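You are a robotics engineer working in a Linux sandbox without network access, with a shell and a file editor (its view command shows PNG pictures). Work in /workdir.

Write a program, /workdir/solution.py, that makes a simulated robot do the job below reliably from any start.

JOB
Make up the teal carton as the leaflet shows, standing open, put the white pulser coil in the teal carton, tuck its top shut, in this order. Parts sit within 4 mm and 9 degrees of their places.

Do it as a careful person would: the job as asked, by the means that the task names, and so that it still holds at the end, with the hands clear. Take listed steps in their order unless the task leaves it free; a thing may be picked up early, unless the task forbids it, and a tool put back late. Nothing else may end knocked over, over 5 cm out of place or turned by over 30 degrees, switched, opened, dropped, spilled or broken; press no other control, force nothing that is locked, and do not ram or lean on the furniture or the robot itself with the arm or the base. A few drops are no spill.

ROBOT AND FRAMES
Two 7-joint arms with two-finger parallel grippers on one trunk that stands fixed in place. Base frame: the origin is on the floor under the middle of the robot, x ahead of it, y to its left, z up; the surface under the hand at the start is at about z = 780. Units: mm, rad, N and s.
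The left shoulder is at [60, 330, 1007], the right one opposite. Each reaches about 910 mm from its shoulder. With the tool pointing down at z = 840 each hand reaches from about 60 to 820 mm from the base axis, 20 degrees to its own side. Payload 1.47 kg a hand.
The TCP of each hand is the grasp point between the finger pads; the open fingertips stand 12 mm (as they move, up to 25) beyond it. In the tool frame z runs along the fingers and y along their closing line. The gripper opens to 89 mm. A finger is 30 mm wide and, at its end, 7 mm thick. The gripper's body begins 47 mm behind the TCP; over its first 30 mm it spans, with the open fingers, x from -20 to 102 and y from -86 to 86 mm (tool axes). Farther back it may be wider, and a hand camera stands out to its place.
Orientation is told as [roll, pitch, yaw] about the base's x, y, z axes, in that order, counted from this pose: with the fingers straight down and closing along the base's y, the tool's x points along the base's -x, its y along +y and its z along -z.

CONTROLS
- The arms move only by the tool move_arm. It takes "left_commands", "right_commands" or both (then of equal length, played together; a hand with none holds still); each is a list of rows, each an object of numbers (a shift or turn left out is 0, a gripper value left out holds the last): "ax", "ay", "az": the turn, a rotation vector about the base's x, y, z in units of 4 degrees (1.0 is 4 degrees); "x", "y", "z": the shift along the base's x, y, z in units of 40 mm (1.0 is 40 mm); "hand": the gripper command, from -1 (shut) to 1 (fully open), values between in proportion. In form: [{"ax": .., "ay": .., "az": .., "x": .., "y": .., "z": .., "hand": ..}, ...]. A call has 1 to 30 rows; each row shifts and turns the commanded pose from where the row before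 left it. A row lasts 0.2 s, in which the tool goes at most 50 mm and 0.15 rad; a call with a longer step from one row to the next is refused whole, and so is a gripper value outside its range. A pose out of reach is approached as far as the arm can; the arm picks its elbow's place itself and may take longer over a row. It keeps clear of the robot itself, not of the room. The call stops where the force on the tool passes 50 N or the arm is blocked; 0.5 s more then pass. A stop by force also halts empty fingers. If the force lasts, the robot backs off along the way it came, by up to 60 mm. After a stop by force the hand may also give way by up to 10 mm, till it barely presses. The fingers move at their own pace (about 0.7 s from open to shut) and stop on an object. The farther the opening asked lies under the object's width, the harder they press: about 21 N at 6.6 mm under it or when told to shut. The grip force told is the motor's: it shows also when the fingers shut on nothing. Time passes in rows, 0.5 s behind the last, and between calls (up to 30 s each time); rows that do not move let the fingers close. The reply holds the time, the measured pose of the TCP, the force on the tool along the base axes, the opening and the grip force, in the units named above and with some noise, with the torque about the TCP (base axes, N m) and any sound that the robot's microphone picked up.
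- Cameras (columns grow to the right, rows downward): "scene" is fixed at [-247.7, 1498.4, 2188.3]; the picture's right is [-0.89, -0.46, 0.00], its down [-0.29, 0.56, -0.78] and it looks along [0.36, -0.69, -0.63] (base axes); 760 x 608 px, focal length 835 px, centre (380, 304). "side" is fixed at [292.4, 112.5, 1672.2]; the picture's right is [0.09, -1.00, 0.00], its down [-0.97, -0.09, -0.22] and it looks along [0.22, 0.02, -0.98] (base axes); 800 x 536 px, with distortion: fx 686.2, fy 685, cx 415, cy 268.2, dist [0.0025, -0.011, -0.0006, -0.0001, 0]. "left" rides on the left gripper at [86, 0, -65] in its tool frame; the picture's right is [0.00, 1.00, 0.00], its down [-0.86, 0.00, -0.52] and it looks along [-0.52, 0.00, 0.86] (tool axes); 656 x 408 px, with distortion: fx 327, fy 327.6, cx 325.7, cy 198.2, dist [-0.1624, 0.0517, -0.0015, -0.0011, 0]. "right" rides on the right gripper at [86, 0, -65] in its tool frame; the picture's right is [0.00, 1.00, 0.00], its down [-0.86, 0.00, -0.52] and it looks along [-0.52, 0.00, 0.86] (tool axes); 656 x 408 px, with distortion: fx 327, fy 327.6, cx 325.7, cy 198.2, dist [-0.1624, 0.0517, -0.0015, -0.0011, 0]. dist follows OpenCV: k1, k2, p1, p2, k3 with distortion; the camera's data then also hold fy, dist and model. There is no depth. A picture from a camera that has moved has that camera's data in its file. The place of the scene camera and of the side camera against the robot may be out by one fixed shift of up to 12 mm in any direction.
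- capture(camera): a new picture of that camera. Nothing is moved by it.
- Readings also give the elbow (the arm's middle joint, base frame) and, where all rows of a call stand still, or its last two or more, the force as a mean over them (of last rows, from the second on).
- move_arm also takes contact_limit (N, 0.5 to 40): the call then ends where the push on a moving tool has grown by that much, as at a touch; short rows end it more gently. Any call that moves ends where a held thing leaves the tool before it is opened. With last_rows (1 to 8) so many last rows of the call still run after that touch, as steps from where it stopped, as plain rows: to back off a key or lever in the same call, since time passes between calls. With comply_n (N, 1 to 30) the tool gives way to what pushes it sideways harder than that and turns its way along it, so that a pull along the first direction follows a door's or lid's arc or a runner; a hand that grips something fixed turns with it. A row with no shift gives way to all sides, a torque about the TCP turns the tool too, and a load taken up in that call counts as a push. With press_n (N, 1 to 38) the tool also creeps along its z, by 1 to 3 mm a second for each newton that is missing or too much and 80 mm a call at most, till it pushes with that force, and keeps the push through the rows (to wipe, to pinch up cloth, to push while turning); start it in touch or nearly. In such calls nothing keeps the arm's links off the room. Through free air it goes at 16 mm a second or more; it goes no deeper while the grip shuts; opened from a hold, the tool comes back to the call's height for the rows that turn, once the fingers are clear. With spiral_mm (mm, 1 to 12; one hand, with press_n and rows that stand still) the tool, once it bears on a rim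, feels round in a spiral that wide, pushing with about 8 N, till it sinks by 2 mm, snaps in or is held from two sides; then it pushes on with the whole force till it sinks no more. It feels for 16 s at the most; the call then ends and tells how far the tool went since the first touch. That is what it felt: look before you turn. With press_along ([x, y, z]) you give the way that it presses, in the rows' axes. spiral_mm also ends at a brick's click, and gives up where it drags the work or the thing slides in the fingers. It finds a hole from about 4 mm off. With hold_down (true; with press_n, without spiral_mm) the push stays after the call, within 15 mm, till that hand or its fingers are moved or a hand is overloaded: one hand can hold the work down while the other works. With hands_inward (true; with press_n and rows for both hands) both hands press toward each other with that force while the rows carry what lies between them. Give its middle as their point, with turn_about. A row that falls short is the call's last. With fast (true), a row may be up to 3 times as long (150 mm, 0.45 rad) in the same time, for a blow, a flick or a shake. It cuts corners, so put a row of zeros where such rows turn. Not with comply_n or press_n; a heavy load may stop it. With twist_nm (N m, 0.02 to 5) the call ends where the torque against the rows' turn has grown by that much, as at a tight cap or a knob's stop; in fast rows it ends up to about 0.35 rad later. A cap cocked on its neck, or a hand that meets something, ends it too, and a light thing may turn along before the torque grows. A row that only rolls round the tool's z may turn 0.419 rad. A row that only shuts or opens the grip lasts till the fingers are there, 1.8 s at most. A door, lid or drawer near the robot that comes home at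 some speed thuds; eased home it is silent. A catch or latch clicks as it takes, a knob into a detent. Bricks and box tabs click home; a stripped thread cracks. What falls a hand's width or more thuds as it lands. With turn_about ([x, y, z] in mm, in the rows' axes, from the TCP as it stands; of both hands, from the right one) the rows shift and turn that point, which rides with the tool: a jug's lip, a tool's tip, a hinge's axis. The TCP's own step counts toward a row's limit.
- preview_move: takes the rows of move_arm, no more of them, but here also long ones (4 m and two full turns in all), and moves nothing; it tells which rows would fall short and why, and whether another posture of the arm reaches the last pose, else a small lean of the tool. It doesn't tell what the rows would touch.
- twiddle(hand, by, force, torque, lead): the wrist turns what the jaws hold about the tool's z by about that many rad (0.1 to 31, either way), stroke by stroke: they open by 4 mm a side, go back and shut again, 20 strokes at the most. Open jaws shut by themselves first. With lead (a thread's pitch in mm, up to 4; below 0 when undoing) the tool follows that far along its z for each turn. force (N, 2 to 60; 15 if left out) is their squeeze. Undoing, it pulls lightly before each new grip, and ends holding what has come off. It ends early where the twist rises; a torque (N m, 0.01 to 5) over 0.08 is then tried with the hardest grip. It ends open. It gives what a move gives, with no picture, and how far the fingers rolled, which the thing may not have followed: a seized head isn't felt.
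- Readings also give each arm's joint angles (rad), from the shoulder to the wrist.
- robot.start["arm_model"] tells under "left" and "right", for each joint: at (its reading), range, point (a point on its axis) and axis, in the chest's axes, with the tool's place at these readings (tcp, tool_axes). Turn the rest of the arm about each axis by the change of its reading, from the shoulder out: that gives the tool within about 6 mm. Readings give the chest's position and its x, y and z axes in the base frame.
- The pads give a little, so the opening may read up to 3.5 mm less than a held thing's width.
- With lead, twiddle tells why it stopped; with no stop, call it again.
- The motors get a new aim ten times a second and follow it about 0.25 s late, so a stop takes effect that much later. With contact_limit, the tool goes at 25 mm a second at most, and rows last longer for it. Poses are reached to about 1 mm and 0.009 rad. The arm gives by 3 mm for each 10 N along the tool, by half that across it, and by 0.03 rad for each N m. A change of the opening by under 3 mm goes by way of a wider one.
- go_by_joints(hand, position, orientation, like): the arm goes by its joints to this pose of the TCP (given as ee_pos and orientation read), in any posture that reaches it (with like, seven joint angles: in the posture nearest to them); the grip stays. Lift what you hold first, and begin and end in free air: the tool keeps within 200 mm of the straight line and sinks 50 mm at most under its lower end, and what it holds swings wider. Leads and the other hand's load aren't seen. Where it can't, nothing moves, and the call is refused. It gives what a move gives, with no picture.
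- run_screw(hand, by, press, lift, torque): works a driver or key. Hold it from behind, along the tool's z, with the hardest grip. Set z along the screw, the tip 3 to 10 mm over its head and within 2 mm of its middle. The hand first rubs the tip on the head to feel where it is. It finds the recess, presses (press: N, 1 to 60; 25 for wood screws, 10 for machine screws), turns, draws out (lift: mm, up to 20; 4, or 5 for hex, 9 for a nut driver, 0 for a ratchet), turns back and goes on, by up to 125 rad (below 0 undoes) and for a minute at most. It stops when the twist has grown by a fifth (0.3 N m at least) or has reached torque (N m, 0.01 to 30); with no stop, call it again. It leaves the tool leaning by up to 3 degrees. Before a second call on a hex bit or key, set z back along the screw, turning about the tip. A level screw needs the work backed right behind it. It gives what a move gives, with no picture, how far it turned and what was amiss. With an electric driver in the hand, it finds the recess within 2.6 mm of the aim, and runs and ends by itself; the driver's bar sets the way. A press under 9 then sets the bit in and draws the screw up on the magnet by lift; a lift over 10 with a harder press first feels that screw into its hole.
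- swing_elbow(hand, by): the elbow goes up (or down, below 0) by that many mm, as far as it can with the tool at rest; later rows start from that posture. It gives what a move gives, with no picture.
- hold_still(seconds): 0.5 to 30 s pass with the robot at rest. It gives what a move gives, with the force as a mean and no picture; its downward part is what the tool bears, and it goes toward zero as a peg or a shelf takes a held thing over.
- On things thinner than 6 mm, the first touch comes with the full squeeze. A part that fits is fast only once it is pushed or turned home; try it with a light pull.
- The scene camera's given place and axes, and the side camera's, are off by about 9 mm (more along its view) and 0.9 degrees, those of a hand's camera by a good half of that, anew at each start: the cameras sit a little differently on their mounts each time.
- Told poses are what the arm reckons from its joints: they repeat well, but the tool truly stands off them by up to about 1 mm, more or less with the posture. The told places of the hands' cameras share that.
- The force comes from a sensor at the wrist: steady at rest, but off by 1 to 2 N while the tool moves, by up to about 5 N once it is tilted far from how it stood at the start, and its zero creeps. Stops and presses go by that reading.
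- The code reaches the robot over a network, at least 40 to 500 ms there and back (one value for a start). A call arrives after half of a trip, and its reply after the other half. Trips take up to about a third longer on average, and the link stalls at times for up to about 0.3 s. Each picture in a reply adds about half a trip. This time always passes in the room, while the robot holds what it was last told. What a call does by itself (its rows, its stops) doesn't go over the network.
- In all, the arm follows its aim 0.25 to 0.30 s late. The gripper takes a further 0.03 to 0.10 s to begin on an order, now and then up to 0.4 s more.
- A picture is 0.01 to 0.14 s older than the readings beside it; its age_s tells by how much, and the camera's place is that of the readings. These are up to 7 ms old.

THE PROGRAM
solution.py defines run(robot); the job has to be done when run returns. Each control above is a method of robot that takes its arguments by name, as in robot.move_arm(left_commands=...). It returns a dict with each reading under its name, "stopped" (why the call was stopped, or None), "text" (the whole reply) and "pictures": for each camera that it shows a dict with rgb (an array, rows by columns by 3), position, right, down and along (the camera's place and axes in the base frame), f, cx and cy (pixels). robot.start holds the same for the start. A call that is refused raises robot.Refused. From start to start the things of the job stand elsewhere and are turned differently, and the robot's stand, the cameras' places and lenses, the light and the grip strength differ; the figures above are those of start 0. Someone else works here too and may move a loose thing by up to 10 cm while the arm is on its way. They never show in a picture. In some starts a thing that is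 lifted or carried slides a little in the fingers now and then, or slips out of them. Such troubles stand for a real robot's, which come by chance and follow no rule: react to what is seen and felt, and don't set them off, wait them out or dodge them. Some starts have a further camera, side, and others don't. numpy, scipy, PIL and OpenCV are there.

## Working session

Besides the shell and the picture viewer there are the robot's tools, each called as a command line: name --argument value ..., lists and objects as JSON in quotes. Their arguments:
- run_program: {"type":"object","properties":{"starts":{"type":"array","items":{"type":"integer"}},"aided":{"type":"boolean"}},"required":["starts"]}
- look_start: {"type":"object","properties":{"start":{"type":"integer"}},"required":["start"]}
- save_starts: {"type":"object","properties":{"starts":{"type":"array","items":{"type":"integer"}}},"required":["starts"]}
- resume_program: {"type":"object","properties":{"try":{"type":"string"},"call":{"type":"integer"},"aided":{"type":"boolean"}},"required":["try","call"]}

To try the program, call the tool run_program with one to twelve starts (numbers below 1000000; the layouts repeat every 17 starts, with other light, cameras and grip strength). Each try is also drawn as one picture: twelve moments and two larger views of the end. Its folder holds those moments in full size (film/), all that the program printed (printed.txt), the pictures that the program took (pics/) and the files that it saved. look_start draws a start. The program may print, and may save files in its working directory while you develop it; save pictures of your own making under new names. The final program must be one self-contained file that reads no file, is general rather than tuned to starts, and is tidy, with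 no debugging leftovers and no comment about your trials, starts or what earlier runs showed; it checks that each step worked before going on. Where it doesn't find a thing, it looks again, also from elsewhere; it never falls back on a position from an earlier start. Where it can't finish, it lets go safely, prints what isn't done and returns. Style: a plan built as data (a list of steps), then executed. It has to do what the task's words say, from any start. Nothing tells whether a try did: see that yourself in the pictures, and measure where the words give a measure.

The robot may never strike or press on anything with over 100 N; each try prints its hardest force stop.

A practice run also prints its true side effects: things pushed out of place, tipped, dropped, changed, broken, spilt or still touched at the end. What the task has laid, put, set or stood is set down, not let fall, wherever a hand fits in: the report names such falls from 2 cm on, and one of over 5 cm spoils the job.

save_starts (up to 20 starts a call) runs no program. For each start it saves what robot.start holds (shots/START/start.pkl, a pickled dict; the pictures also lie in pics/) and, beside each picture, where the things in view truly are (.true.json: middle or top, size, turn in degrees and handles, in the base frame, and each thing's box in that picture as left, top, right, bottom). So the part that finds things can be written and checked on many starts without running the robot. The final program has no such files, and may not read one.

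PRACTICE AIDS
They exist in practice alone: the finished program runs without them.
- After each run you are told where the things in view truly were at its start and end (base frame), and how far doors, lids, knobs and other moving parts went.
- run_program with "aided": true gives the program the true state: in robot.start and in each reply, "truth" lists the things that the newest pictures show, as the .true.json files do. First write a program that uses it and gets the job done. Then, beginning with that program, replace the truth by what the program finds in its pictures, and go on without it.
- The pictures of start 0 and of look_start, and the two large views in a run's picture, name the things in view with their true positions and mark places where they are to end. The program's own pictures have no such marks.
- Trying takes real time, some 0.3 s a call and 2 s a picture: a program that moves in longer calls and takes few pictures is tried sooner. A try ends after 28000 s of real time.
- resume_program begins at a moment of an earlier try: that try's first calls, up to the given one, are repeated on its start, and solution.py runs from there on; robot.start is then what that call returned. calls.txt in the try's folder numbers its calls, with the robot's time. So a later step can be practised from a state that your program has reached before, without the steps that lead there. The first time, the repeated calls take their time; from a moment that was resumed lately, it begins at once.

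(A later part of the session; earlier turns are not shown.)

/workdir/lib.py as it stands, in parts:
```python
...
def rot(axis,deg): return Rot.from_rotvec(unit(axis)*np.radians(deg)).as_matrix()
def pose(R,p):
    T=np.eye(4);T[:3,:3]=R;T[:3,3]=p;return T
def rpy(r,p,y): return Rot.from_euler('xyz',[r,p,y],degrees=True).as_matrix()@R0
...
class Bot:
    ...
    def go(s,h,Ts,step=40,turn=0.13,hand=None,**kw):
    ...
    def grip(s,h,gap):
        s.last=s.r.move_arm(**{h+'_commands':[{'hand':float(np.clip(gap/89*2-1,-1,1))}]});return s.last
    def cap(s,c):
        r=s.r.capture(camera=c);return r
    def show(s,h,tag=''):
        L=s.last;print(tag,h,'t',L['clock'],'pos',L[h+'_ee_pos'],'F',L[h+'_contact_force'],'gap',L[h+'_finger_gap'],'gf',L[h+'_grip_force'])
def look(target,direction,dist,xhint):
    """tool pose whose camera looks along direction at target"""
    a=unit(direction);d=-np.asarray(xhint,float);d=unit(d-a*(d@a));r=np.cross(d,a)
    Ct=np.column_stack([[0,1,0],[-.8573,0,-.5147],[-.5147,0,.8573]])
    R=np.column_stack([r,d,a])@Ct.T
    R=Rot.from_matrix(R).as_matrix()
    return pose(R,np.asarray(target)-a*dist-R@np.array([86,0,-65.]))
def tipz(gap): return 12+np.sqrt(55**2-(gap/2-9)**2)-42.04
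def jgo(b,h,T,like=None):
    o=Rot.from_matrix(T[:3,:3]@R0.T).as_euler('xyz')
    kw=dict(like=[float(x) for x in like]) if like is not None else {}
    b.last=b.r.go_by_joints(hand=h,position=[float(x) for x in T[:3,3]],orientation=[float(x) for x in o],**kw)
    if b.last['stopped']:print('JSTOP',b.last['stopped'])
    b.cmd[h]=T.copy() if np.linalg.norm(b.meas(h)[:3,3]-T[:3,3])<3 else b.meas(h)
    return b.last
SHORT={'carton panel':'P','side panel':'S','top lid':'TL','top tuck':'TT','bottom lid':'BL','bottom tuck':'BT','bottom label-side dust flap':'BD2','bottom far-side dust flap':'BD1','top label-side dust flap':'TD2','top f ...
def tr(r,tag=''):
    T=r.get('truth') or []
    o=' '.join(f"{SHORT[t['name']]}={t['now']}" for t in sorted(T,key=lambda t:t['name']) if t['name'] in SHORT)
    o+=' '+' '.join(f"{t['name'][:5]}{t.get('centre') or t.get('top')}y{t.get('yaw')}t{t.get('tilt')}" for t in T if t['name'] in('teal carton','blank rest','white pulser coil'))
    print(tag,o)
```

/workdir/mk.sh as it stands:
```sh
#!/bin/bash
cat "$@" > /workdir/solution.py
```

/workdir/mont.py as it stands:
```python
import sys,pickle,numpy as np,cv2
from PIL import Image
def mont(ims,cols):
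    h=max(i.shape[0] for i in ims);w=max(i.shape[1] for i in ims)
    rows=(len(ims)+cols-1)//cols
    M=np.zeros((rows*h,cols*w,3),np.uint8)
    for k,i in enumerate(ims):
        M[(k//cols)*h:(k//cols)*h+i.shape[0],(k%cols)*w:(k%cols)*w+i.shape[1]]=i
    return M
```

View /workdir/v/a.png

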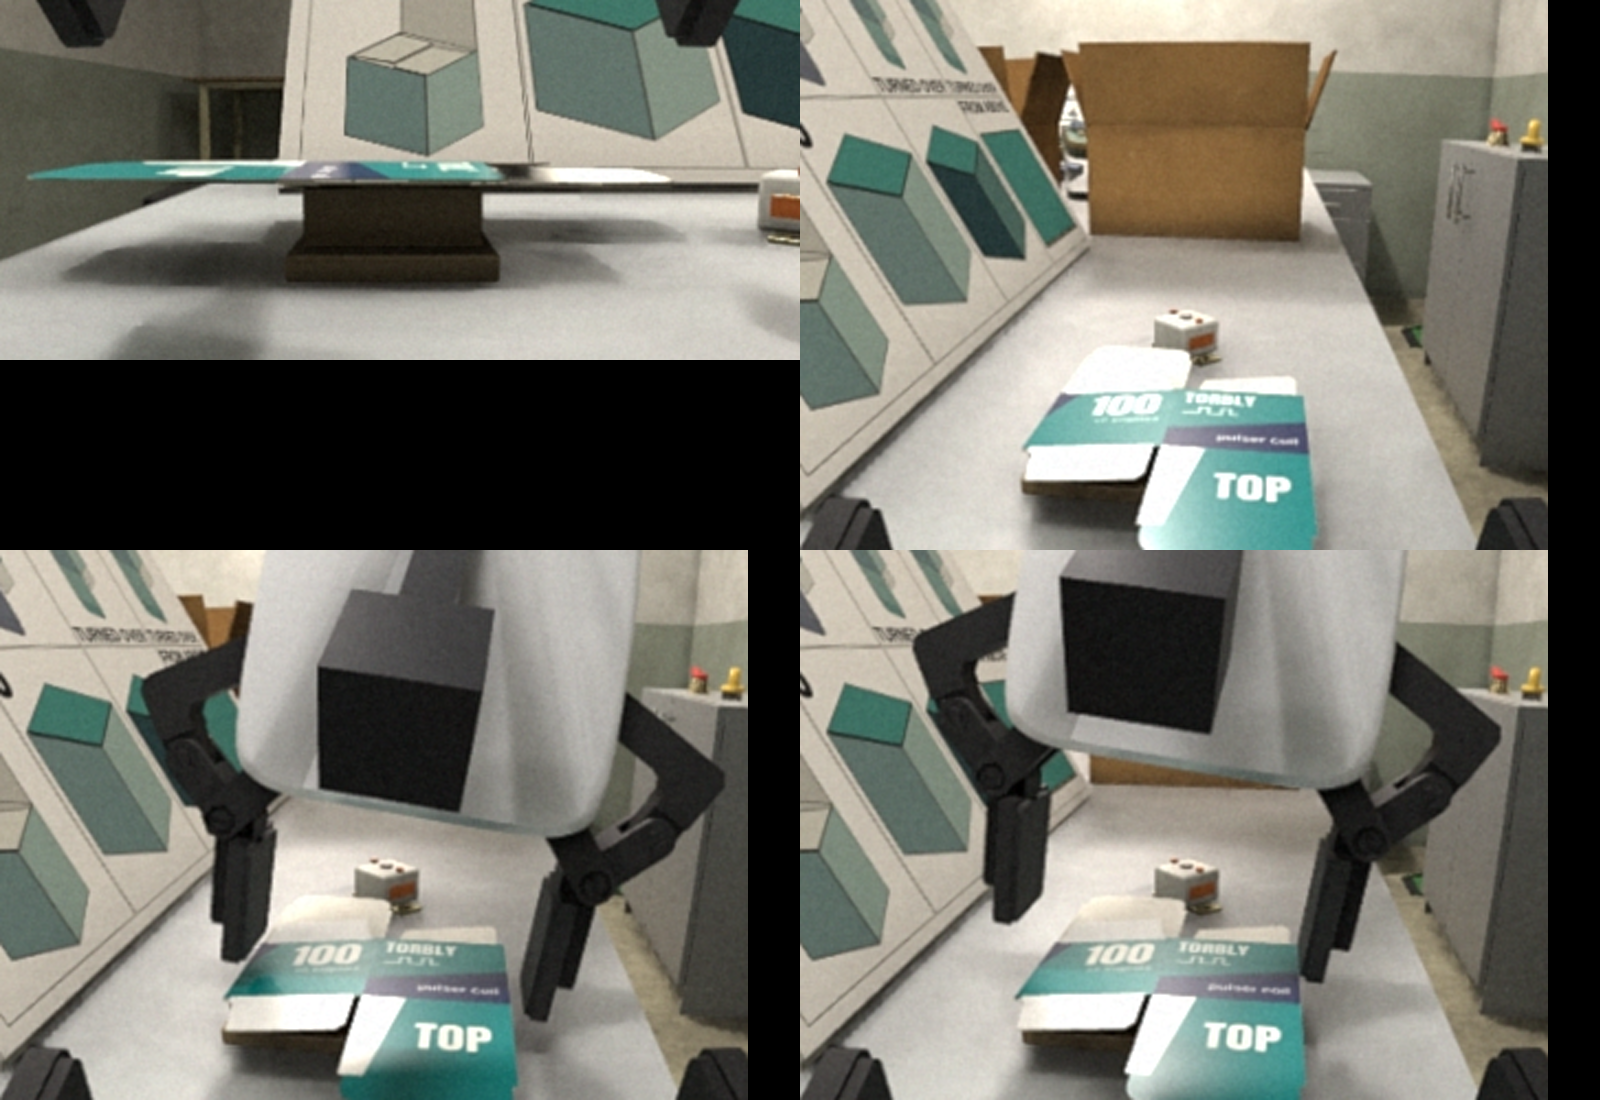

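```bash
cd /workdir; cat > exp.py <<'E'
def run(robot):
    b=Bot(robot)
    jgo(b,'right',pose(rpy(0,0,-90),[450,-200,1000]),[0.46,0.67,0.34,1.54,-0.25,0.98,-0.7])
    jgo(b,'left',look([525,77,825],[.0,-1,-.25],260,[0,0,1]),[0.16,0.39,0.36,1.97,-0.19,0.81,0.5])
    def P(x,z,be,gap=88.8): # near fingertip inner edge
        R=rot([0,1,0],-be)@rpy(0,0,-90)
        ny=R[:,1]*np.sign(R[0,1])
        return pose(R,np.array([x,77,z])+ny*gap/2-R[:,2]*tipz(gap))
    b.go('right',[P(477,900,12),P(477,820,12)])
    b.go('right',[P(477,788,12),P(485,788,12)],step=5);tr(b.cap('left'));b.show('right')
    b.go('right',P(485,788,3.5),turn=.03);tr(b.cap('left'));b.show('right')
    b.grip('right',85.5);tr(b.cap('left'),'85.5');b.show('right')
    T=b.cmd['right'].copy()
    for dz,g in((4,85.5),(12,85.5),(25,80),(35,70),(45,62)):
        U=T.copy();U[2,3]+=dz
        b.go('right',U,step=3,hand=g/89*2-1);tr(b.cap('left'),g);b.show('right')
    for g in (50,56,62,70):
        b.grip('right',g);tr(b.cap('left'),g);b.show('right')
E
./mk.sh lib.py exp.py
cat > rp.sh <<'E'
#!/bin/bash
cat $(ls -d runs/* | tail -1)/printed.txt | cut -c1-${1:-220}
E
chmod +x rp.sh
```

```text
(no output)
```

run_program --starts '[1]' --aided true

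```text
start 1: the program ran to its end; ended at 25 s after 27 calls; force stops 1, the hardest at 81 N; side effects: none; picture: runs/004_start1/film.png
truly, at the start (base frame, mm): white pulser coil middle [534.0, -44.0, 790.0], turned 138.0 degrees; teal carton top [547.0, 56.0, 819.0], turned -180.0 degrees; top tuck middle [503.0, 149.0, 802.0], turned to 0.0 degrees (shut 90.0, open 0.0); top lid middle [503.0, 121.0, 802.0], turned to 0.0 degrees (shut 90.0, open 0.0); carton panel middle [503.0, 76.0, 802.0], turned to 6.0 degrees (shut 0.0, open 90.0); side panel middle [503.0, 76.0, 799.0], turned to 6.0 degrees (shut 0.0, open 90.0); bottom label-side dust flap middle [502.0, 44.0, 799.0], turned to -0.0 degrees (shut 90.0, open 0.0); top far-side dust flap middle [546.0, 109.0, 800.0], turned to 0.0 degrees (shut 90.0, open 0.0); carton panel middle [547.0, 77.0, 800.0], turned to 6.0 degrees (shut 0.0, open 90.0); blank rest middle [528.0, 77.0, 789.0], turned -90.0 degrees; back box flap middle [565.0, -344.0, 915.0], turned to -18.0 degrees (shut 90.0, open -18.0); bottom far-side dust flap middle [549.0, 44.0, 799.0], turned to 0.0 degrees (shut 90.0, open 0.0); bottom lid middle [547.0, 32.0, 796.0], turned to -0.0 degrees (shut 90.0, open 0.0); bottom tuck middle [548.0, 5.0, 796.0], turned to -0.0 degrees (shut 90.0, open 0.0); left box flap middle [456.0, -430.0, 912.0], turned to -18.0 degrees (shut 90.0, open -18.0); sealed carton middle [495.0, -383.0, 850.0], turned 0.0 degrees
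truly, at the end (base frame, mm): white pulser coil middle [534.0, -44.0, 790.0], turned 138.0 degrees; teal carton top [555.0, 51.0, 819.0], turned 174.0 degrees; carton panel middle [512.0, 76.0, 799.0], turned to -0.0 degrees (shut 0.0, open 90.0); carton panel middle [556.0, 71.0, 798.0], turned to -0.0 degrees (shut 0.0, open 90.0); blank rest middle [526.0, 77.0, 789.0], turned -90.0 degrees; bottom label-side dust flap middle [508.0, 44.0, 799.0], turned to -0.0 degrees (shut 90.0, open 0.0); top far-side dust flap middle [558.0, 104.0, 797.0], turned to 0.9 degrees (shut 90.0, open 0.0); top lid middle [517.0, 120.0, 799.0], turned to 1.5 degrees (shut 90.0, open 0.0); bottom far-side dust flap middle [554.0, 39.0, 798.0], turned to 0.0 degrees (shut 90.0, open 0.0); bottom lid middle [552.0, 27.0, 797.0], turned to -0.4 degrees (shut 90.0, open 0.0); top tuck middle [519.0, 147.0, 798.0], turned to 0.0 degrees (shut 90.0, open 0.0); bottom tuck middle [549.0, 0.0, 797.0], turned to -0.0 degrees (shut 90.0, open 0.0); carton leaflet middle [733.0, -79.0, 913.0], turned -88.0 degrees; back box flap middle [565.0, -344.0, 915.0], turned to -18.0 degrees (shut 90.0, open -18.0)
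truly, parts that move: top tuck turns from 90 (shut) to 0 (open) degrees: 0 at the start, 0 to 0 on the way, 0 at the end; top lid turns from 90 (shut) to 0 (open) degrees: 0 at the start, 0 to 1.5 on the way, 1.5 at the end; carton panel turns from 0 (shut) to 90 (open) degrees: 6 at the start, 6 to 6 on the way, 6 at the end; side panel turns from 0 (shut) to 90 (open) degrees: 6 at the start, -0 to 6 on the way, 0 at the end; bottom label-side dust flap turns from 90 (shut) to 0 (open) degrees: -0 at the start, -0 to -0 on the way, -0 at the end; top far-side dust flap turns from 90 (shut) to 0 (open) degrees: 0 at the start, 0 to 0.9 on the way, 0.9 at the end; carton panel turns from 0 (shut) to 90 (open) degrees: 6 at the start, 6 to 6 on the way, 6 at the end; back box flap turns from 90 (shut) to -18 (open) degrees: -18 at the start, -18 to -18 on the way, -18 at the end
534.0, -44.0, 790.0]y138.0t0 teal [566.0, 50.0, 825.0]y170.0tNone blank[527.0, 77.0, 789.0]y-90.0t0
 right t 12.7 pos [528.3, 77.2, 803.5] F [1.6, -0.2, 1.8] gap 86.4 gf 1.9
85.5 BD1=0.0 BD2=-0.0 BL=-0.0 BT=-0.0 P=-0.0 P=-0.0 S=-0.0 TD1=0.9 TL=1.2 TT=0.0 white[534.0, -44.0, 790.0]y138.0t0 teal [553.0, 50.0, 823.0]y172.0tNone blank[526.0, 77.0, 789.0]y-90.0t0
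 right t 13.9 pos [527.8, 76.8, 806.6] F [0.1, -0.1, 0.6] gap 86.0 gf 0.1
85.5 BD1=0.0 BD2=-0.0 BL=-0.0 BT=-0.0 P=-0.0 P=-0.0 S=0.0 TD1=0.9 TL=1.3 TT=0.0 white[534.0, -44.0, 790.0]y138.0t0 teal [552.0, 50.0, 819.0]y173.0tNone blank[526.0, 77.0, 789.0]y-90.0t0
 right t 15.2 pos [528.6, 76.2, 814.6] F [0.0, -0.4, 0.1] gap 86.0 gf 0.1
80 BD1=0.0 BD2=-0.0 BL=-0.4 BT=-0.0 P=-0.0 P=-0.0 S=0.0 TD1=0.9 TL=1.5 TT=0.0 white[534.0, -44.0, 790.0]y138.0t0 teal [555.0, 51.0, 819.0]y174.0tNone blank[526.0, 77.0, 789.0]y-90.0t0
 right t 17.0 pos [528.5, 76.9, 827.6] F [-0.1, -0.2, 0.2] gap 79.9 gf 0.0
70 BD1=0.0 BD2=-0.0 BL=-0.4 BT=-0.0 P=-0.0 P=-0.0 S=0.0 TD1=0.9 TL=1.5 TT=0.0 white[534.0, -44.0, 790.0]y138.0t0 teal [555.0, 51.0, 819.0]y174.0tNone blank[526.0, 77.0, 789.0]y-90.0t0
 right t 18.5 pos [528.4, 77.0, 837.7] F [0.4, -0.6, 0.1] gap 70.0 gf 0.0
62 BD1=0.0 BD2=-0.0 BL=-0.4 BT=-0.0 P=-0.0 P=-0.0 S=0.0 TD1=0.9 TL=1.5 TT=0.0 white[534.0, -44.0, 790.0]y138.0t0 teal [555.0, 51.0, 819.0]y174.0tNone blank[526.0, 77.0, 789.0]y-90.0t0
 right t 20.1 pos [527.9, 77.3, 847.3] F [0.0, -0.2, -0.1] gap 61.9 gf 0.1
50 BD1=0.0 BD2=-0.0 BL=-0.4 BT=-0.0 P=-0.0 P=-0.0 S=0.0 TD1=0.9 TL=1.5 TT=0.0 white[534.0, -44.0, 790.0]y138.0t0 teal [555.0, 51.0, 819.0]y174.0tNone blank[526.0, 77.0, 789.0]y-90.0t0
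 right t 21.2 pos [528.3, 76.9, 847.4] F [0.1, -0.1, 0.0] gap 50.0 gf 0.1
56 BD1=0.0 BD2=-0.0 BL=-0.4 BT=-0.0 P=-0.0 P=-0.0 S=0.0 TD1=0.9 TL=1.5 TT=0.0 white[534.0, -44.0, 790.0]y138.0t0 teal [555.0, 51.0, 819.0]y174.0tNone blank[526.0, 77.0, 789.0]y-90.0t0
 right t 22.4 pos [528.1, 76.9, 847.6] F [0.3, 0.0, 0.2] gap 56.0 gf 0.0
62 BD1=0.0 BD2=-0.0 BL=-0.4 BT=-0.0 P=-0.0 P=-0.0 S=0.0 TD1=0.9 TL=1.5 TT=0.0 white[534.0, -44.0, 790.0]y138.0t0 teal [555.0, 51.0, 819.0]y174.0tNone blank[526.0, 77.0, 789.0]y-90.0t0
 right t 23.5 pos [528.0, 76.8, 847.7] F [0.2, 0.0, 0.2] gap 61.9 gf 0.0
70 BD1=0.0 BD2=-0.0 BL=-0.4 BT=-0.0 P=-0.0 P=-0.0 S=0.0 TD1=0.9 TL=1.5 TT=0.0 white[534.0, -44.0, 790.0]y138.0t0 teal [555.0, 51.0, 819.0]y174.0tNone blank[526.0, 77.0, 789.0]y-90.0t0
 right t 24.6 pos [527.9, 76.8, 847.8] F [0.1, 0.0, 0.1] gap 70.0 gf 0.0
```

```bash
cd /workdir; ./rp.sh | head -8;  python3 - <<'E'
from mont import *
import glob
fs=[f for f in sorted(glob.glob('runs/004_start1/pics/*left.png')) if '/000_' not in f]
ims=[np.array(Image.open(f).convert('RGB')) for f in fs]
o=[cv2.resize(i[130:290,200:460],None,fx=3,fy=3,interpolation=cv2.INTER_CUBIC) for i in (ims[0],ims[1],ims[2],ims[-1])]
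Image.fromarray(mont(o,2)).save('v/a.png')
E
```

```text
JSTOP stopped (left hand): the force on the tool passed its limit at 81 N (the readings are from after the stop); the commanded pose is now the measured one
 BD1=0.0 BD2=-0.0 BL=-0.0 BT=-0.0 P=5.8 P=5.8 S=5.8 TD1=0.0 TL=1.3 TT=0.0 white[534.0, -44.0, 790.0]y138.0t0 teal [548.0, 50.0, 819.0]y173.0tNone blank[528.0, 77.0, 789.0]y-90.0t0
 right t 10.0 pos [525.9, 76.3, 808.3] F [0.1, -0.3, 0.1] gap 88.7 gf 0.0
 BD1=0.0 BD2=-0.0 BL=-0.0 BT=-0.0 P=-0.0 P=-0.0 S=-0.0 TD1=0.8 TL=1.2 TT=0.0 white[534.0, -44.0, 790.0]y138.0t0 teal [566.0, 50.0, 825.0]y171.0tNone blank[528.0, 77.0, 789.0]y-90.0t0
 right t 11.8 pos [528.0, 76.9, 802.8] F [0.6, -0.2, 1.3] gap 88.7 gf 0.1
85.5 BD1=0.0 BD2=-0.0 BL=-0.0 BT=-0.0 P=-0.0 P=-0.0 S=-0.0 TD1=0.8 TL=1.2 TT=0.0 white[534.0, -44.0, 790.0]y138.0t0 teal [566.0, 50.0, 825.0]y170.0tNone blank[527.0, 77.0, 789.0]y-90.0t0
 right t 12.7 pos [528.3, 77.2, 803.5] F [1.6, -0.2, 1.8] gap 86.4 gf 1.9
85.5 BD1=0.0 BD2=-0.0 BL=-0.0 BT=-0.0 P=-0.0 P=-0.0 S=-0.0 TD1=0.9 TL=1.2 TT=0.0 white[534.0, -44.0, 790.0]y138.0t0 teal [553.0, 50.0, 823.0]y172.0tNone blank[526.0, 77.0, 789.0]y-90.0t0
```

View /workdir/v/a.png

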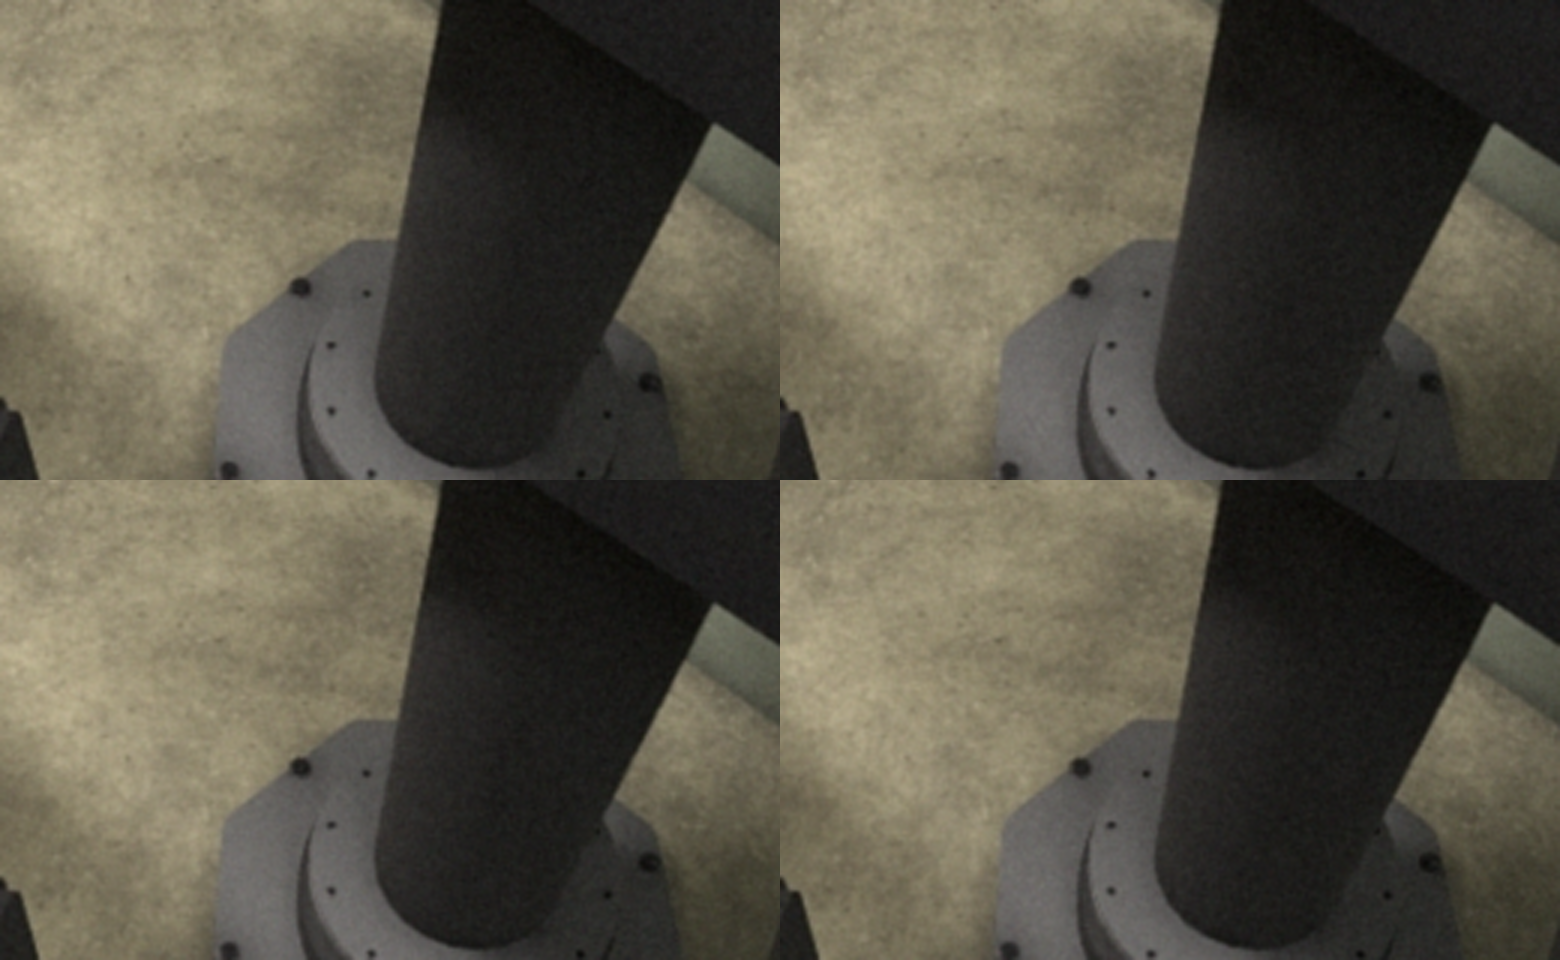

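```bash
cd /workdir; python3 - <<'E'
s=open('exp.py').read()
s=s.replace("""    jgo(b,'left',look([525,77,825],[.0,-1,-.25],260,[0,0,1]),[0.16,0.39,0.36,1.97,-0.19,0.81,0.5])
""","""    O=look([525,77,825],[.0,-1,-.25],260,[0,0,1]);U=O.copy();U[:3,3]+=[-20,60,200]
    jgo(b,'left',U,[0.16,0.39,0.36,1.97,-0.19,0.81,0.5]);O[1,3]+=20;U=O.copy();U[1,3]+=60;b.go('left',[U,O]);print(O[:3,3],b.last['left_joint angles'])
""")
open('exp.py','w').write(s)
E
./mk.sh lib.py exp.py
cat > crop.py <<'E'
#!/usr/bin/env python3
import sys,glob,os
from mont import *
# crop.py cam x0 y0 x1 y1 scale cols [indices]   (latest run; env RUN to choose)
run=sorted(glob.glob('runs/'+os.environ.get('RUN','')+'*'))[-1];cam=sys.argv[1];x0,y0,x1,y1=map(int,sys.argv[2:6]);sc=float(sys.argv[6]);cols=int(sys.argv[7])
fs=[f for f in sorted(glob.glob(f'{run}/pics/*{cam}.png')) if '/000_' not in f]
print(len(fs))
if len(sys.argv)>8: fs=[fs[int(i)] for i in sys.argv[8:] if int(i)<len(fs)]
ims=[]
for f in fs:
    im=cv2.resize(np.array(Image.open(f).convert('RGB'))[y0:y1,x0:x1],None,fx=sc,fy=sc,interpolation=cv2.INTER_CUBIC if sc>1 else cv2.INTER_AREA)
    cv2.putText(im,os.path.basename(f)[:-4],(4,14),0,.45,(255,255,0),1);ims.append(im)
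Image.fromarray(mont(ims,cols)).save('v/a.png')
E
chmod +x crop.py
```

```text
(no output)
```

run_program --starts '[1]' --aided true

```text
start 1: the program ran to its end; ended at 29 s after 28 calls; force stops 0; side effects: none; picture: runs/005_start1/film.png
truly, at the start (base frame, mm): white pulser coil middle [534.0, -44.0, 790.0], turned 138.0 degrees; teal carton top [547.0, 56.0, 819.0], turned -180.0 degrees; top tuck middle [503.0, 149.0, 802.0], turned to 0.0 degrees (shut 90.0, open 0.0); top lid middle [503.0, 121.0, 802.0], turned to 0.0 degrees (shut 90.0, open 0.0); carton panel middle [503.0, 76.0, 802.0], turned to 6.0 degrees (shut 0.0, open 90.0); side panel middle [503.0, 76.0, 799.0], turned to 6.0 degrees (shut 0.0, open 90.0); bottom label-side dust flap middle [502.0, 44.0, 799.0], turned to -0.0 degrees (shut 90.0, open 0.0); top far-side dust flap middle [546.0, 109.0, 800.0], turned to 0.0 degrees (shut 90.0, open 0.0); carton panel middle [547.0, 77.0, 800.0], turned to 6.0 degrees (shut 0.0, open 90.0); blank rest middle [528.0, 77.0, 789.0], turned -90.0 degrees; back box flap middle [565.0, -344.0, 915.0], turned to -18.0 degrees (shut 90.0, open -18.0); bottom far-side dust flap middle [549.0, 44.0, 799.0], turned to 0.0 degrees (shut 90.0, open 0.0); bottom lid middle [547.0, 32.0, 796.0], turned to -0.0 degrees (shut 90.0, open 0.0); bottom tuck middle [548.0, 5.0, 796.0], turned to -0.0 degrees (shut 90.0, open 0.0); left box flap middle [456.0, -430.0, 912.0], turned to -18.0 degrees (shut 90.0, open -18.0); sealed carton middle [495.0, -383.0, 850.0], turned 0.0 degrees
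truly, at the end (base frame, mm): teal carton middle [554.0, 78.0, 796.0], turned -180.0 degrees; white pulser coil middle [534.0, -44.0, 790.0], turned 138.0 degrees; teal carton top [554.0, 58.0, 819.0], turned -180.0 degrees; carton panel middle [510.0, 78.0, 801.0], turned to 5.6 degrees (shut 0.0, open 90.0); side panel middle [510.0, 78.0, 799.0], turned to 5.6 degrees (shut 0.0, open 90.0); carton panel middle [554.0, 78.0, 799.0], turned to 5.6 degrees (shut 0.0, open 90.0); blank rest middle [528.0, 77.0, 789.0], turned -90.0 degrees; bottom label-side dust flap middle [509.0, 46.0, 799.0], turned to -0.0 degrees (shut 90.0, open 0.0); top far-side dust flap middle [553.0, 111.0, 799.0], turned to 0.0 degrees (shut 90.0, open 0.0); bottom far-side dust flap middle [555.0, 46.0, 799.0], turned to 0.0 degrees (shut 90.0, open 0.0); top lid middle [510.0, 123.0, 801.0], turned to 0.2 degrees (shut 90.0, open 0.0); bottom lid middle [554.0, 34.0, 796.0], turned to -0.1 degrees (shut 90.0, open 0.0); top tuck middle [510.0, 150.0, 801.0], turned to 0.0 degrees (shut 90.0, open 0.0); bottom tuck middle [554.0, 6.0, 796.0], turned to -0.0 degrees (shut 90.0, open 0.0); carton leaflet middle [733.0, -79.0, 913.0], turned -88.0 degrees; back box flap middle [565.0, -344.0, 915.0], turned to -18.0 degrees (shut 90.0, open -18.0)
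truly, parts that move: top tuck turns from 90 (shut) to 0 (open) degrees: 0 at the start, 0 to 0 on the way, 0 at the end; top lid turns from 90 (shut) to 0 (open) degrees: 0 at the start, 0 to 0.2 on the way, 0.2 at the end; carton panel turns from 0 (shut) to 90 (open) degrees: 6 at the start, 6 to 6 on the way, 6 at the end; side panel turns from 0 (shut) to 90 (open) degrees: 6 at the start, 5.6 to 16.6 on the way, 5.6 at the end; bottom label-side dust flap turns from 90 (shut) to 0 (open) degrees: -0 at the start, -0 to -0 on the way, -0 at the end; top far-side dust flap turns from 90 (shut) to 0 (open) degrees: 0 at the start, 0 to 0 on the way, 0 at the end; carton panel turns from 0 (shut) to 90 (open) degrees: 6 at the start, 6 to 6 on the way, 6 at the end; back box flap turns from 90 (shut) to -18 (open) degrees: -18 at the start, -18 to -18 on the way, -18 at the end
0, -0.2, 0.7] gap 87.1 gf 7.4
85.5 BD1=0.0 BD2=-0.0 BL=-0.0 BT=-0.0 P=16.6 P=16.6 S=16.6 TD1=0.0 TL=0.1 TT=0.0 teal [549.0, 77.0, 799.0]y-180.0t90 white[534.0, -44.0, 790.0]y138.0t0 teal [547.0, 56.0, 821.0]y-180.0tNone blank[528.0, 77.0, 789.0]y-90.0t0
 right t 17.0 pos [528.5, 76.9, 806.4] F [-0.1, -0.3, 1.4] gap 86.8 gf 6.2
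STOP right stopped in row 3 (right hand): the held thing left the tool; the commanded pose is now the measured one
85.5 BD1=0.0 BD2=-0.0 BL=-0.1 BT=-0.0 P=5.6 P=5.6 S=5.6 TD1=0.0 TL=0.2 TT=0.0 white[534.0, -44.0, 790.0]y138.0t0 teal [552.0, 57.0, 819.0]y180.0tNone blank[528.0, 77.0, 789.0]y-90.0t0
 right t 18.8 pos [528.4, 76.1, 812.0] F [0.4, -0.1, 0.2] gap 85.1 gf 0.1
80 BD1=0.0 BD2=-0.0 BL=-0.1 BT=-0.0 P=5.6 P=5.6 S=5.6 TD1=0.0 TL=0.2 TT=0.0 white[534.0, -44.0, 790.0]y138.0t0 teal [554.0, 58.0, 819.0]y-180.0tNone blank[528.0, 77.0, 789.0]y-90.0t0
 right t 20.8 pos [527.7, 77.6, 827.9] F [0.0, -0.3, 0.0] gap 79.9 gf 0.1
70 BD1=0.0 BD2=-0.0 BL=-0.1 BT=-0.0 P=5.6 P=5.6 S=5.6 TD1=0.0 TL=0.2 TT=0.0 white[534.0, -44.0, 790.0]y138.0t0 teal [554.0, 58.0, 819.0]y-180.0tNone blank[528.0, 77.0, 789.0]y-90.0t0
 right t 22.3 pos [527.8, 77.4, 838.0] F [0.1, 0.0, 0.0] gap 70.0 gf 0.1
62 BD1=0.0 BD2=-0.0 BL=-0.1 BT=-0.0 P=5.6 P=5.6 S=5.6 TD1=0.0 TL=0.2 TT=0.0 white[534.0, -44.0, 790.0]y138.0t0 teal [554.0, 58.0, 819.0]y-180.0tNone blank[528.0, 77.0, 789.0]y-90.0t0
 right t 23.9 pos [528.1, 77.6, 848.3] F [0.2, -0.2, 0.1] gap 61.9 gf 0.0
50 BD1=0.0 BD2=-0.0 BL=-0.1 BT=-0.0 P=5.6 P=5.6 S=5.6 TD1=0.0 TL=0.2 TT=0.0 white[534.0, -44.0, 790.0]y138.0t0 teal [554.0, 58.0, 819.0]y-180.0tNone blank[528.0, 77.0, 789.0]y-90.0t0
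 right t 25.0 pos [528.1, 77.6, 848.2] F [0.1, -0.3, 0.0] gap 50.0 gf 0.2
56 BD1=0.0 BD2=-0.0 BL=-0.1 BT=-0.0 P=5.6 P=5.6 S=5.6 TD1=0.0 TL=0.2 TT=0.0 white[534.0, -44.0, 790.0]y138.0t0 teal [554.0, 58.0, 819.0]y-180.0tNone blank[528.0, 77.0, 789.0]y-90.0t0
 right t 26.2 pos [528.1, 77.7, 848.2] F [0.0, -0.1, 0.0] gap 56.0 gf 0.1
62 BD1=0.0 BD2=-0.0 BL=-0.1 BT=-0.0 P=5.6 P=5.6 S=5.6 TD1=0.0 TL=0.2 TT=0.0 white[534.0, -44.0, 790.0]y138.0t0 teal [554.0, 58.0, 819.0]y-180.0tNone blank[528.0, 77.0, 789.0]y-90.0t0
 right t 27.3 pos [528.1, 77.6, 848.2] F [-0.1, -0.2, 0.1] gap 61.9 gf 0.2
70 BD1=0.0 BD2=-0.0 BL=-0.1 BT=-0.0 P=5.6 P=5.6 S=5.6 TD1=0.0 TL=0.2 TT=0.0 white[534.0, -44.0, 790.0]y138.0t0 teal [554.0, 58.0, 819.0]y-180.0tNone blank[528.0, 77.0, 789.0]y-90.0t0
 right t 28.4 pos [528.1, 77.6, 848.2] F [0.1, 0.1, 0.2] gap 70.0 gf 0.0
```

```bash
cd /workdir; ./rp.sh | head -9; ./crop.py left 230 130 430 300 2.5 3 0 1 2 4 6 8
```

```text
[525.         261.99596842 824.73475163] [-1.035, 1.257, 0.724, 1.785, 0.806, 1.501, -2.536]
 BD1=0.0 BD2=-0.0 BL=-0.0 BT=-0.0 P=6.0 P=6.0 S=6.0 TD1=0.0 TL=0.0 TT=0.0 white[534.0, -44.0, 790.0]y138.0t0 teal [547.0, 56.0, 819.0]y-180.0tNone blank[528.0, 77.0, 789.0]y-90.0t0
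 right t 13.1 pos [525.7, 76.9, 807.8] F [0.0, -0.1, 0.1] gap 88.7 gf 0.2
 BD1=0.0 BD2=-0.0 BL=-0.0 BT=-0.0 P=6.0 P=6.0 S=6.0 TD1=0.0 TL=0.0 TT=0.0 white[534.0, -44.0, 790.0]y138.0t0 teal [549.0, 56.0, 819.0]y-180.0tNone blank[528.0, 77.0, 789.0]y-90.0t0
 right t 14.9 pos [528.4, 77.0, 802.3] F [0.0, -0.2, 0.2] gap 88.7 gf 0.1
85.5 BD1=0.0 BD2=-0.0 BL=-0.0 BT=-0.0 P=5.9 P=5.9 S=5.9 TD1=0.0 TL=0.1 TT=0.0 white[534.0, -44.0, 790.0]y138.0t0 teal [549.0, 56.0, 819.0]y-180.0tNone blank[528.0, 77.0, 789.0]y-90.0t0
 right t 15.8 pos [528.4, 76.9, 802.3] F [0.0, -0.2, 0.7] gap 87.1 gf 7.4
85.5 BD1=0.0 BD2=-0.0 BL=-0.0 BT=-0.0 P=16.6 P=16.6 S=16.6 TD1=0.0 TL=0.1 TT=0.0 teal [549.0, 77.0, 799.0]y-180.0t90 white[534.0, -44.0, 790.0]y138.0t0 teal [547.0, 56.0, 821.0]y-180.0tNone blank[528.0, 77.0, 789.0]y-90.
 right t 17.0 pos [528.5, 76.9, 806.4] F [-0.1, -0.3, 1.4] gap 86.8 gf 6.2
12
```

View /workdir/v/a.png

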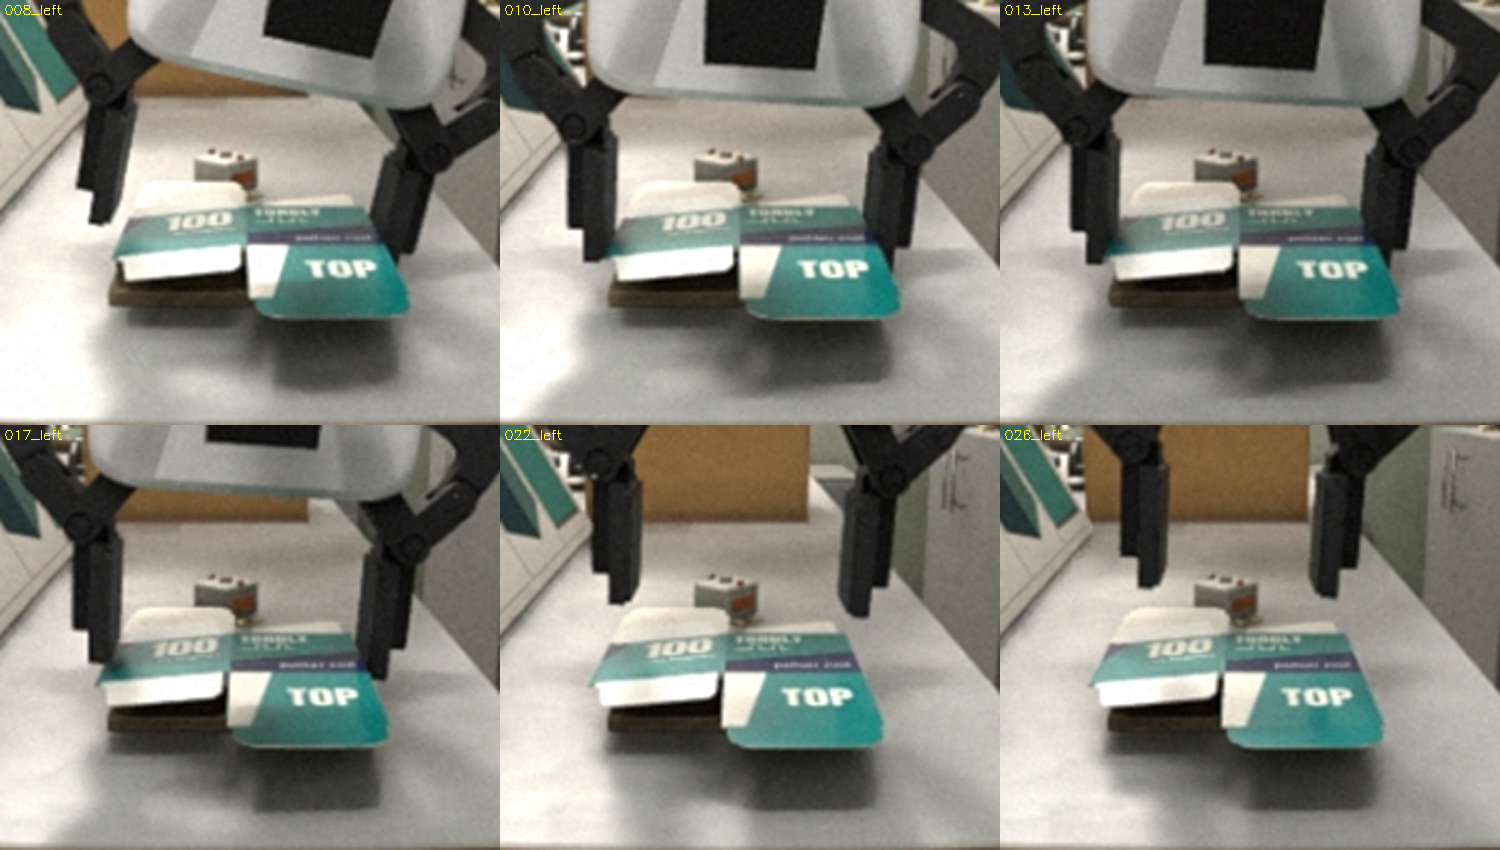

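```bash
cd /workdir
python3 - <<'E'
s=open('exp.py').read()
s=s.replace("b.go('right',P(485,788,3.5),turn=.03)","b.go('right',[P(485,788,3.5),P(485,790,-2.5)],turn=.03)")
s=s.replace("((4,85.5),(12,85.5),(25,80),(35,70),(45,62))","((4,85.5),(10,85.5),(20,82),(30,76),(36,70),(45,62))").replace("(50,56,62,70)","(50,40,50,56,62,68,74)")
s=s.replace("tr(b.cap('left'),g);b.show('right')","tq(b,g)").replace("tr(b.cap('left'));b.show('right')","tq(b)").replace("tr(b.cap('left'),'85.5');b.show('right')","tq(b)")
open('exp.py','w').write(s)
E
cat >> lib.py <<'E'
def tq(b,tag='',cam='left',h='right',keys=('S',)):
    T=b.cap(cam).get('truth') or []
    o=' '.join(f"{SHORT[t['name']]}={t['now']}" for t in sorted(T,key=lambda t:t['name']) if SHORT.get(t['name']) in keys)
    o+=' '+' '.join(f"{[int(x) for x in t['centre']]}" for t in T if t['name']=='teal carton' and 'centre' in t)
    L=b.last;print(tag,o,'gap',L[h+'_finger_gap'],'gf',L[h+'_grip_force'],'F',L[h+'_contact_force'])
E
./mk.sh lib.py exp.py
```

```text
(no output)
```

run_program --starts '[1]' --aided true

```text
start 1: the program ran to its end; ended at 33 s after 36 calls; force stops 0; side effects: none; picture: runs/006_start1/film.png
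truly, at the start (base frame, mm): white pulser coil middle [534.0, -44.0, 790.0], turned 138.0 degrees; teal carton top [547.0, 56.0, 819.0], turned -180.0 degrees; top tuck middle [503.0, 149.0, 802.0], turned to 0.0 degrees (shut 90.0, open 0.0); top lid middle [503.0, 121.0, 802.0], turned to 0.0 degrees (shut 90.0, open 0.0); carton panel middle [503.0, 76.0, 802.0], turned to 6.0 degrees (shut 0.0, open 90.0); side panel middle [503.0, 76.0, 799.0], turned to 6.0 degrees (shut 0.0, open 90.0); bottom label-side dust flap middle [502.0, 44.0, 799.0], turned to -0.0 degrees (shut 90.0, open 0.0); top far-side dust flap middle [546.0, 109.0, 800.0], turned to 0.0 degrees (shut 90.0, open 0.0); carton panel middle [547.0, 77.0, 800.0], turned to 6.0 degrees (shut 0.0, open 90.0); blank rest middle [528.0, 77.0, 789.0], turned -90.0 degrees; back box flap middle [565.0, -344.0, 915.0], turned to -18.0 degrees (shut 90.0, open -18.0); bottom far-side dust flap middle [549.0, 44.0, 799.0], turned to 0.0 degrees (shut 90.0, open 0.0); bottom lid middle [547.0, 32.0, 796.0], turned to -0.0 degrees (shut 90.0, open 0.0); bottom tuck middle [548.0, 5.0, 796.0], turned to -0.0 degrees (shut 90.0, open 0.0); left box flap middle [456.0, -430.0, 912.0], turned to -18.0 degrees (shut 90.0, open -18.0); sealed carton middle [495.0, -383.0, 850.0], turned 0.0 degrees
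truly, at the end (base frame, mm): teal carton middle [543.0, 75.0, 797.0], turned -180.0 degrees; white pulser coil middle [534.0, -44.0, 790.0], turned 138.0 degrees; teal carton top [543.0, 55.0, 819.0], turned -180.0 degrees; carton panel middle [543.0, 75.0, 801.0], turned to 8.5 degrees (shut 0.0, open 90.0); carton panel middle [499.0, 75.0, 803.0], turned to 8.5 degrees (shut 0.0, open 90.0); top far-side dust flap middle [542.0, 107.0, 801.0], turned to 0.0 degrees (shut 90.0, open 0.0); side panel middle [499.0, 75.0, 799.0], turned to 8.5 degrees (shut 0.0, open 90.0); blank rest middle [528.0, 77.0, 789.0], turned -90.0 degrees; bottom far-side dust flap middle [544.0, 43.0, 801.0], turned to 0.0 degrees (shut 90.0, open 0.0); bottom label-side dust flap middle [498.0, 42.0, 799.0], turned to -0.0 degrees (shut 90.0, open 0.0); top lid middle [499.0, 119.0, 803.0], turned to 0.6 degrees (shut 90.0, open 0.0); bottom lid middle [543.0, 31.0, 797.0], turned to -0.4 degrees (shut 90.0, open 0.0); top tuck middle [499.0, 147.0, 803.0], turned to 0.0 degrees (shut 90.0, open 0.0); bottom tuck middle [543.0, 3.0, 796.0], turned to -0.0 degrees (shut 90.0, open 0.0); carton leaflet middle [733.0, -79.0, 913.0], turned -88.0 degrees; back box flap middle [565.0, -344.0, 915.0], turned to -18.0 degrees (shut 90.0, open -18.0)
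truly, parts that move: top tuck turns from 90 (shut) to 0 (open) degrees: 0 at the start, 0 to 0 on the way, 0 at the end; top lid turns from 90 (shut) to 0 (open) degrees: 0 at the start, 0 to 0.6 on the way, 0.6 at the end; carton panel turns from 0 (shut) to 90 (open) degrees: 6 at the start, 6 to 6 on the way, 6 at the end; side panel turns from 0 (shut) to 90 (open) degrees: 6 at the start, 6 to 30.4 on the way, 8.5 at the end; bottom label-side dust flap turns from 90 (shut) to 0 (open) degrees: -0 at the start, -0 to -0 on the way, -0 at the end; top far-side dust flap turns from 90 (shut) to 0 (open) degrees: 0 at the start, 0 to 0 on the way, 0 at the end; carton panel turns from 0 (shut) to 90 (open) degrees: 6 at the start, 6 to 6 on the way, 6 at the end; back box flap turns from 90 (shut) to -18 (open) degrees: -18 at the start, -18 to -18 on the way, -18 at the end
STOP left stopped in row 8 (left hand): the arm was blocked; the commanded pose is now the measured one
[525.         261.99596842 824.73475163] [-1.087, 1.25, 0.693, 1.698, 0.763, 1.618, -2.477]
 S=6.0  gap 88.7 gf 0.0 F [-0.1, 0.0, 0.4]
 S=6.0  gap 88.7 gf 0.1 F [0.0, -0.2, 0.3]
 S=7.2  gap 87.7 gf 7.9 F [0.1, 0.0, 0.8]
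85.5 S=17.1 [550, 77, 799] gap 86.8 gf 6.2 F [0.2, 0.1, 1.4]
85.5 S=30.4 [549, 77, 801] gap 85.1 gf 1.5 F [0.1, -0.3, 0.7]
STOP right stopped in row 4 (right hand): the held thing left the tool; the commanded pose is now the measured one
82 S=21.0 [547, 75, 802] gap 81.5 gf 0.1 F [0.1, 0.1, 0.3]
76 S=8.5  gap 75.6 gf 0.0 F [0.1, -0.1, 0.2]
70 S=8.5  gap 69.7 gf 0.1 F [0.0, -0.1, 0.2]
62 S=8.5  gap 61.6 gf 0.1 F [0.0, 0.0, -0.1]
50 S=8.5  gap 49.7 gf 0.0 F [0.0, -0.1, 0.0]
40 S=8.5  gap 39.6 gf 0.1 F [0.0, 0.0, 0.2]
50 S=8.5  gap 49.7 gf 0.1 F [0.1, -0.2, 0.2]
56 S=8.5  gap 55.6 gf 0.1 F [0.1, -0.1, 0.2]
62 S=8.5  gap 61.6 gf 0.0 F [0.0, 0.0, 0.1]
68 S=8.5  gap 67.7 gf 0.0 F [0.1, 0.0, 0.1]
74 S=8.5  gap 73.6 gf 0.2 F [-0.1, -0.1, 0.2]
```

```bash
cd /workdir; ./crop.py left 230 90 430 280 2 4 1 3 4 5 6 8 10 15
```

```text
16
```

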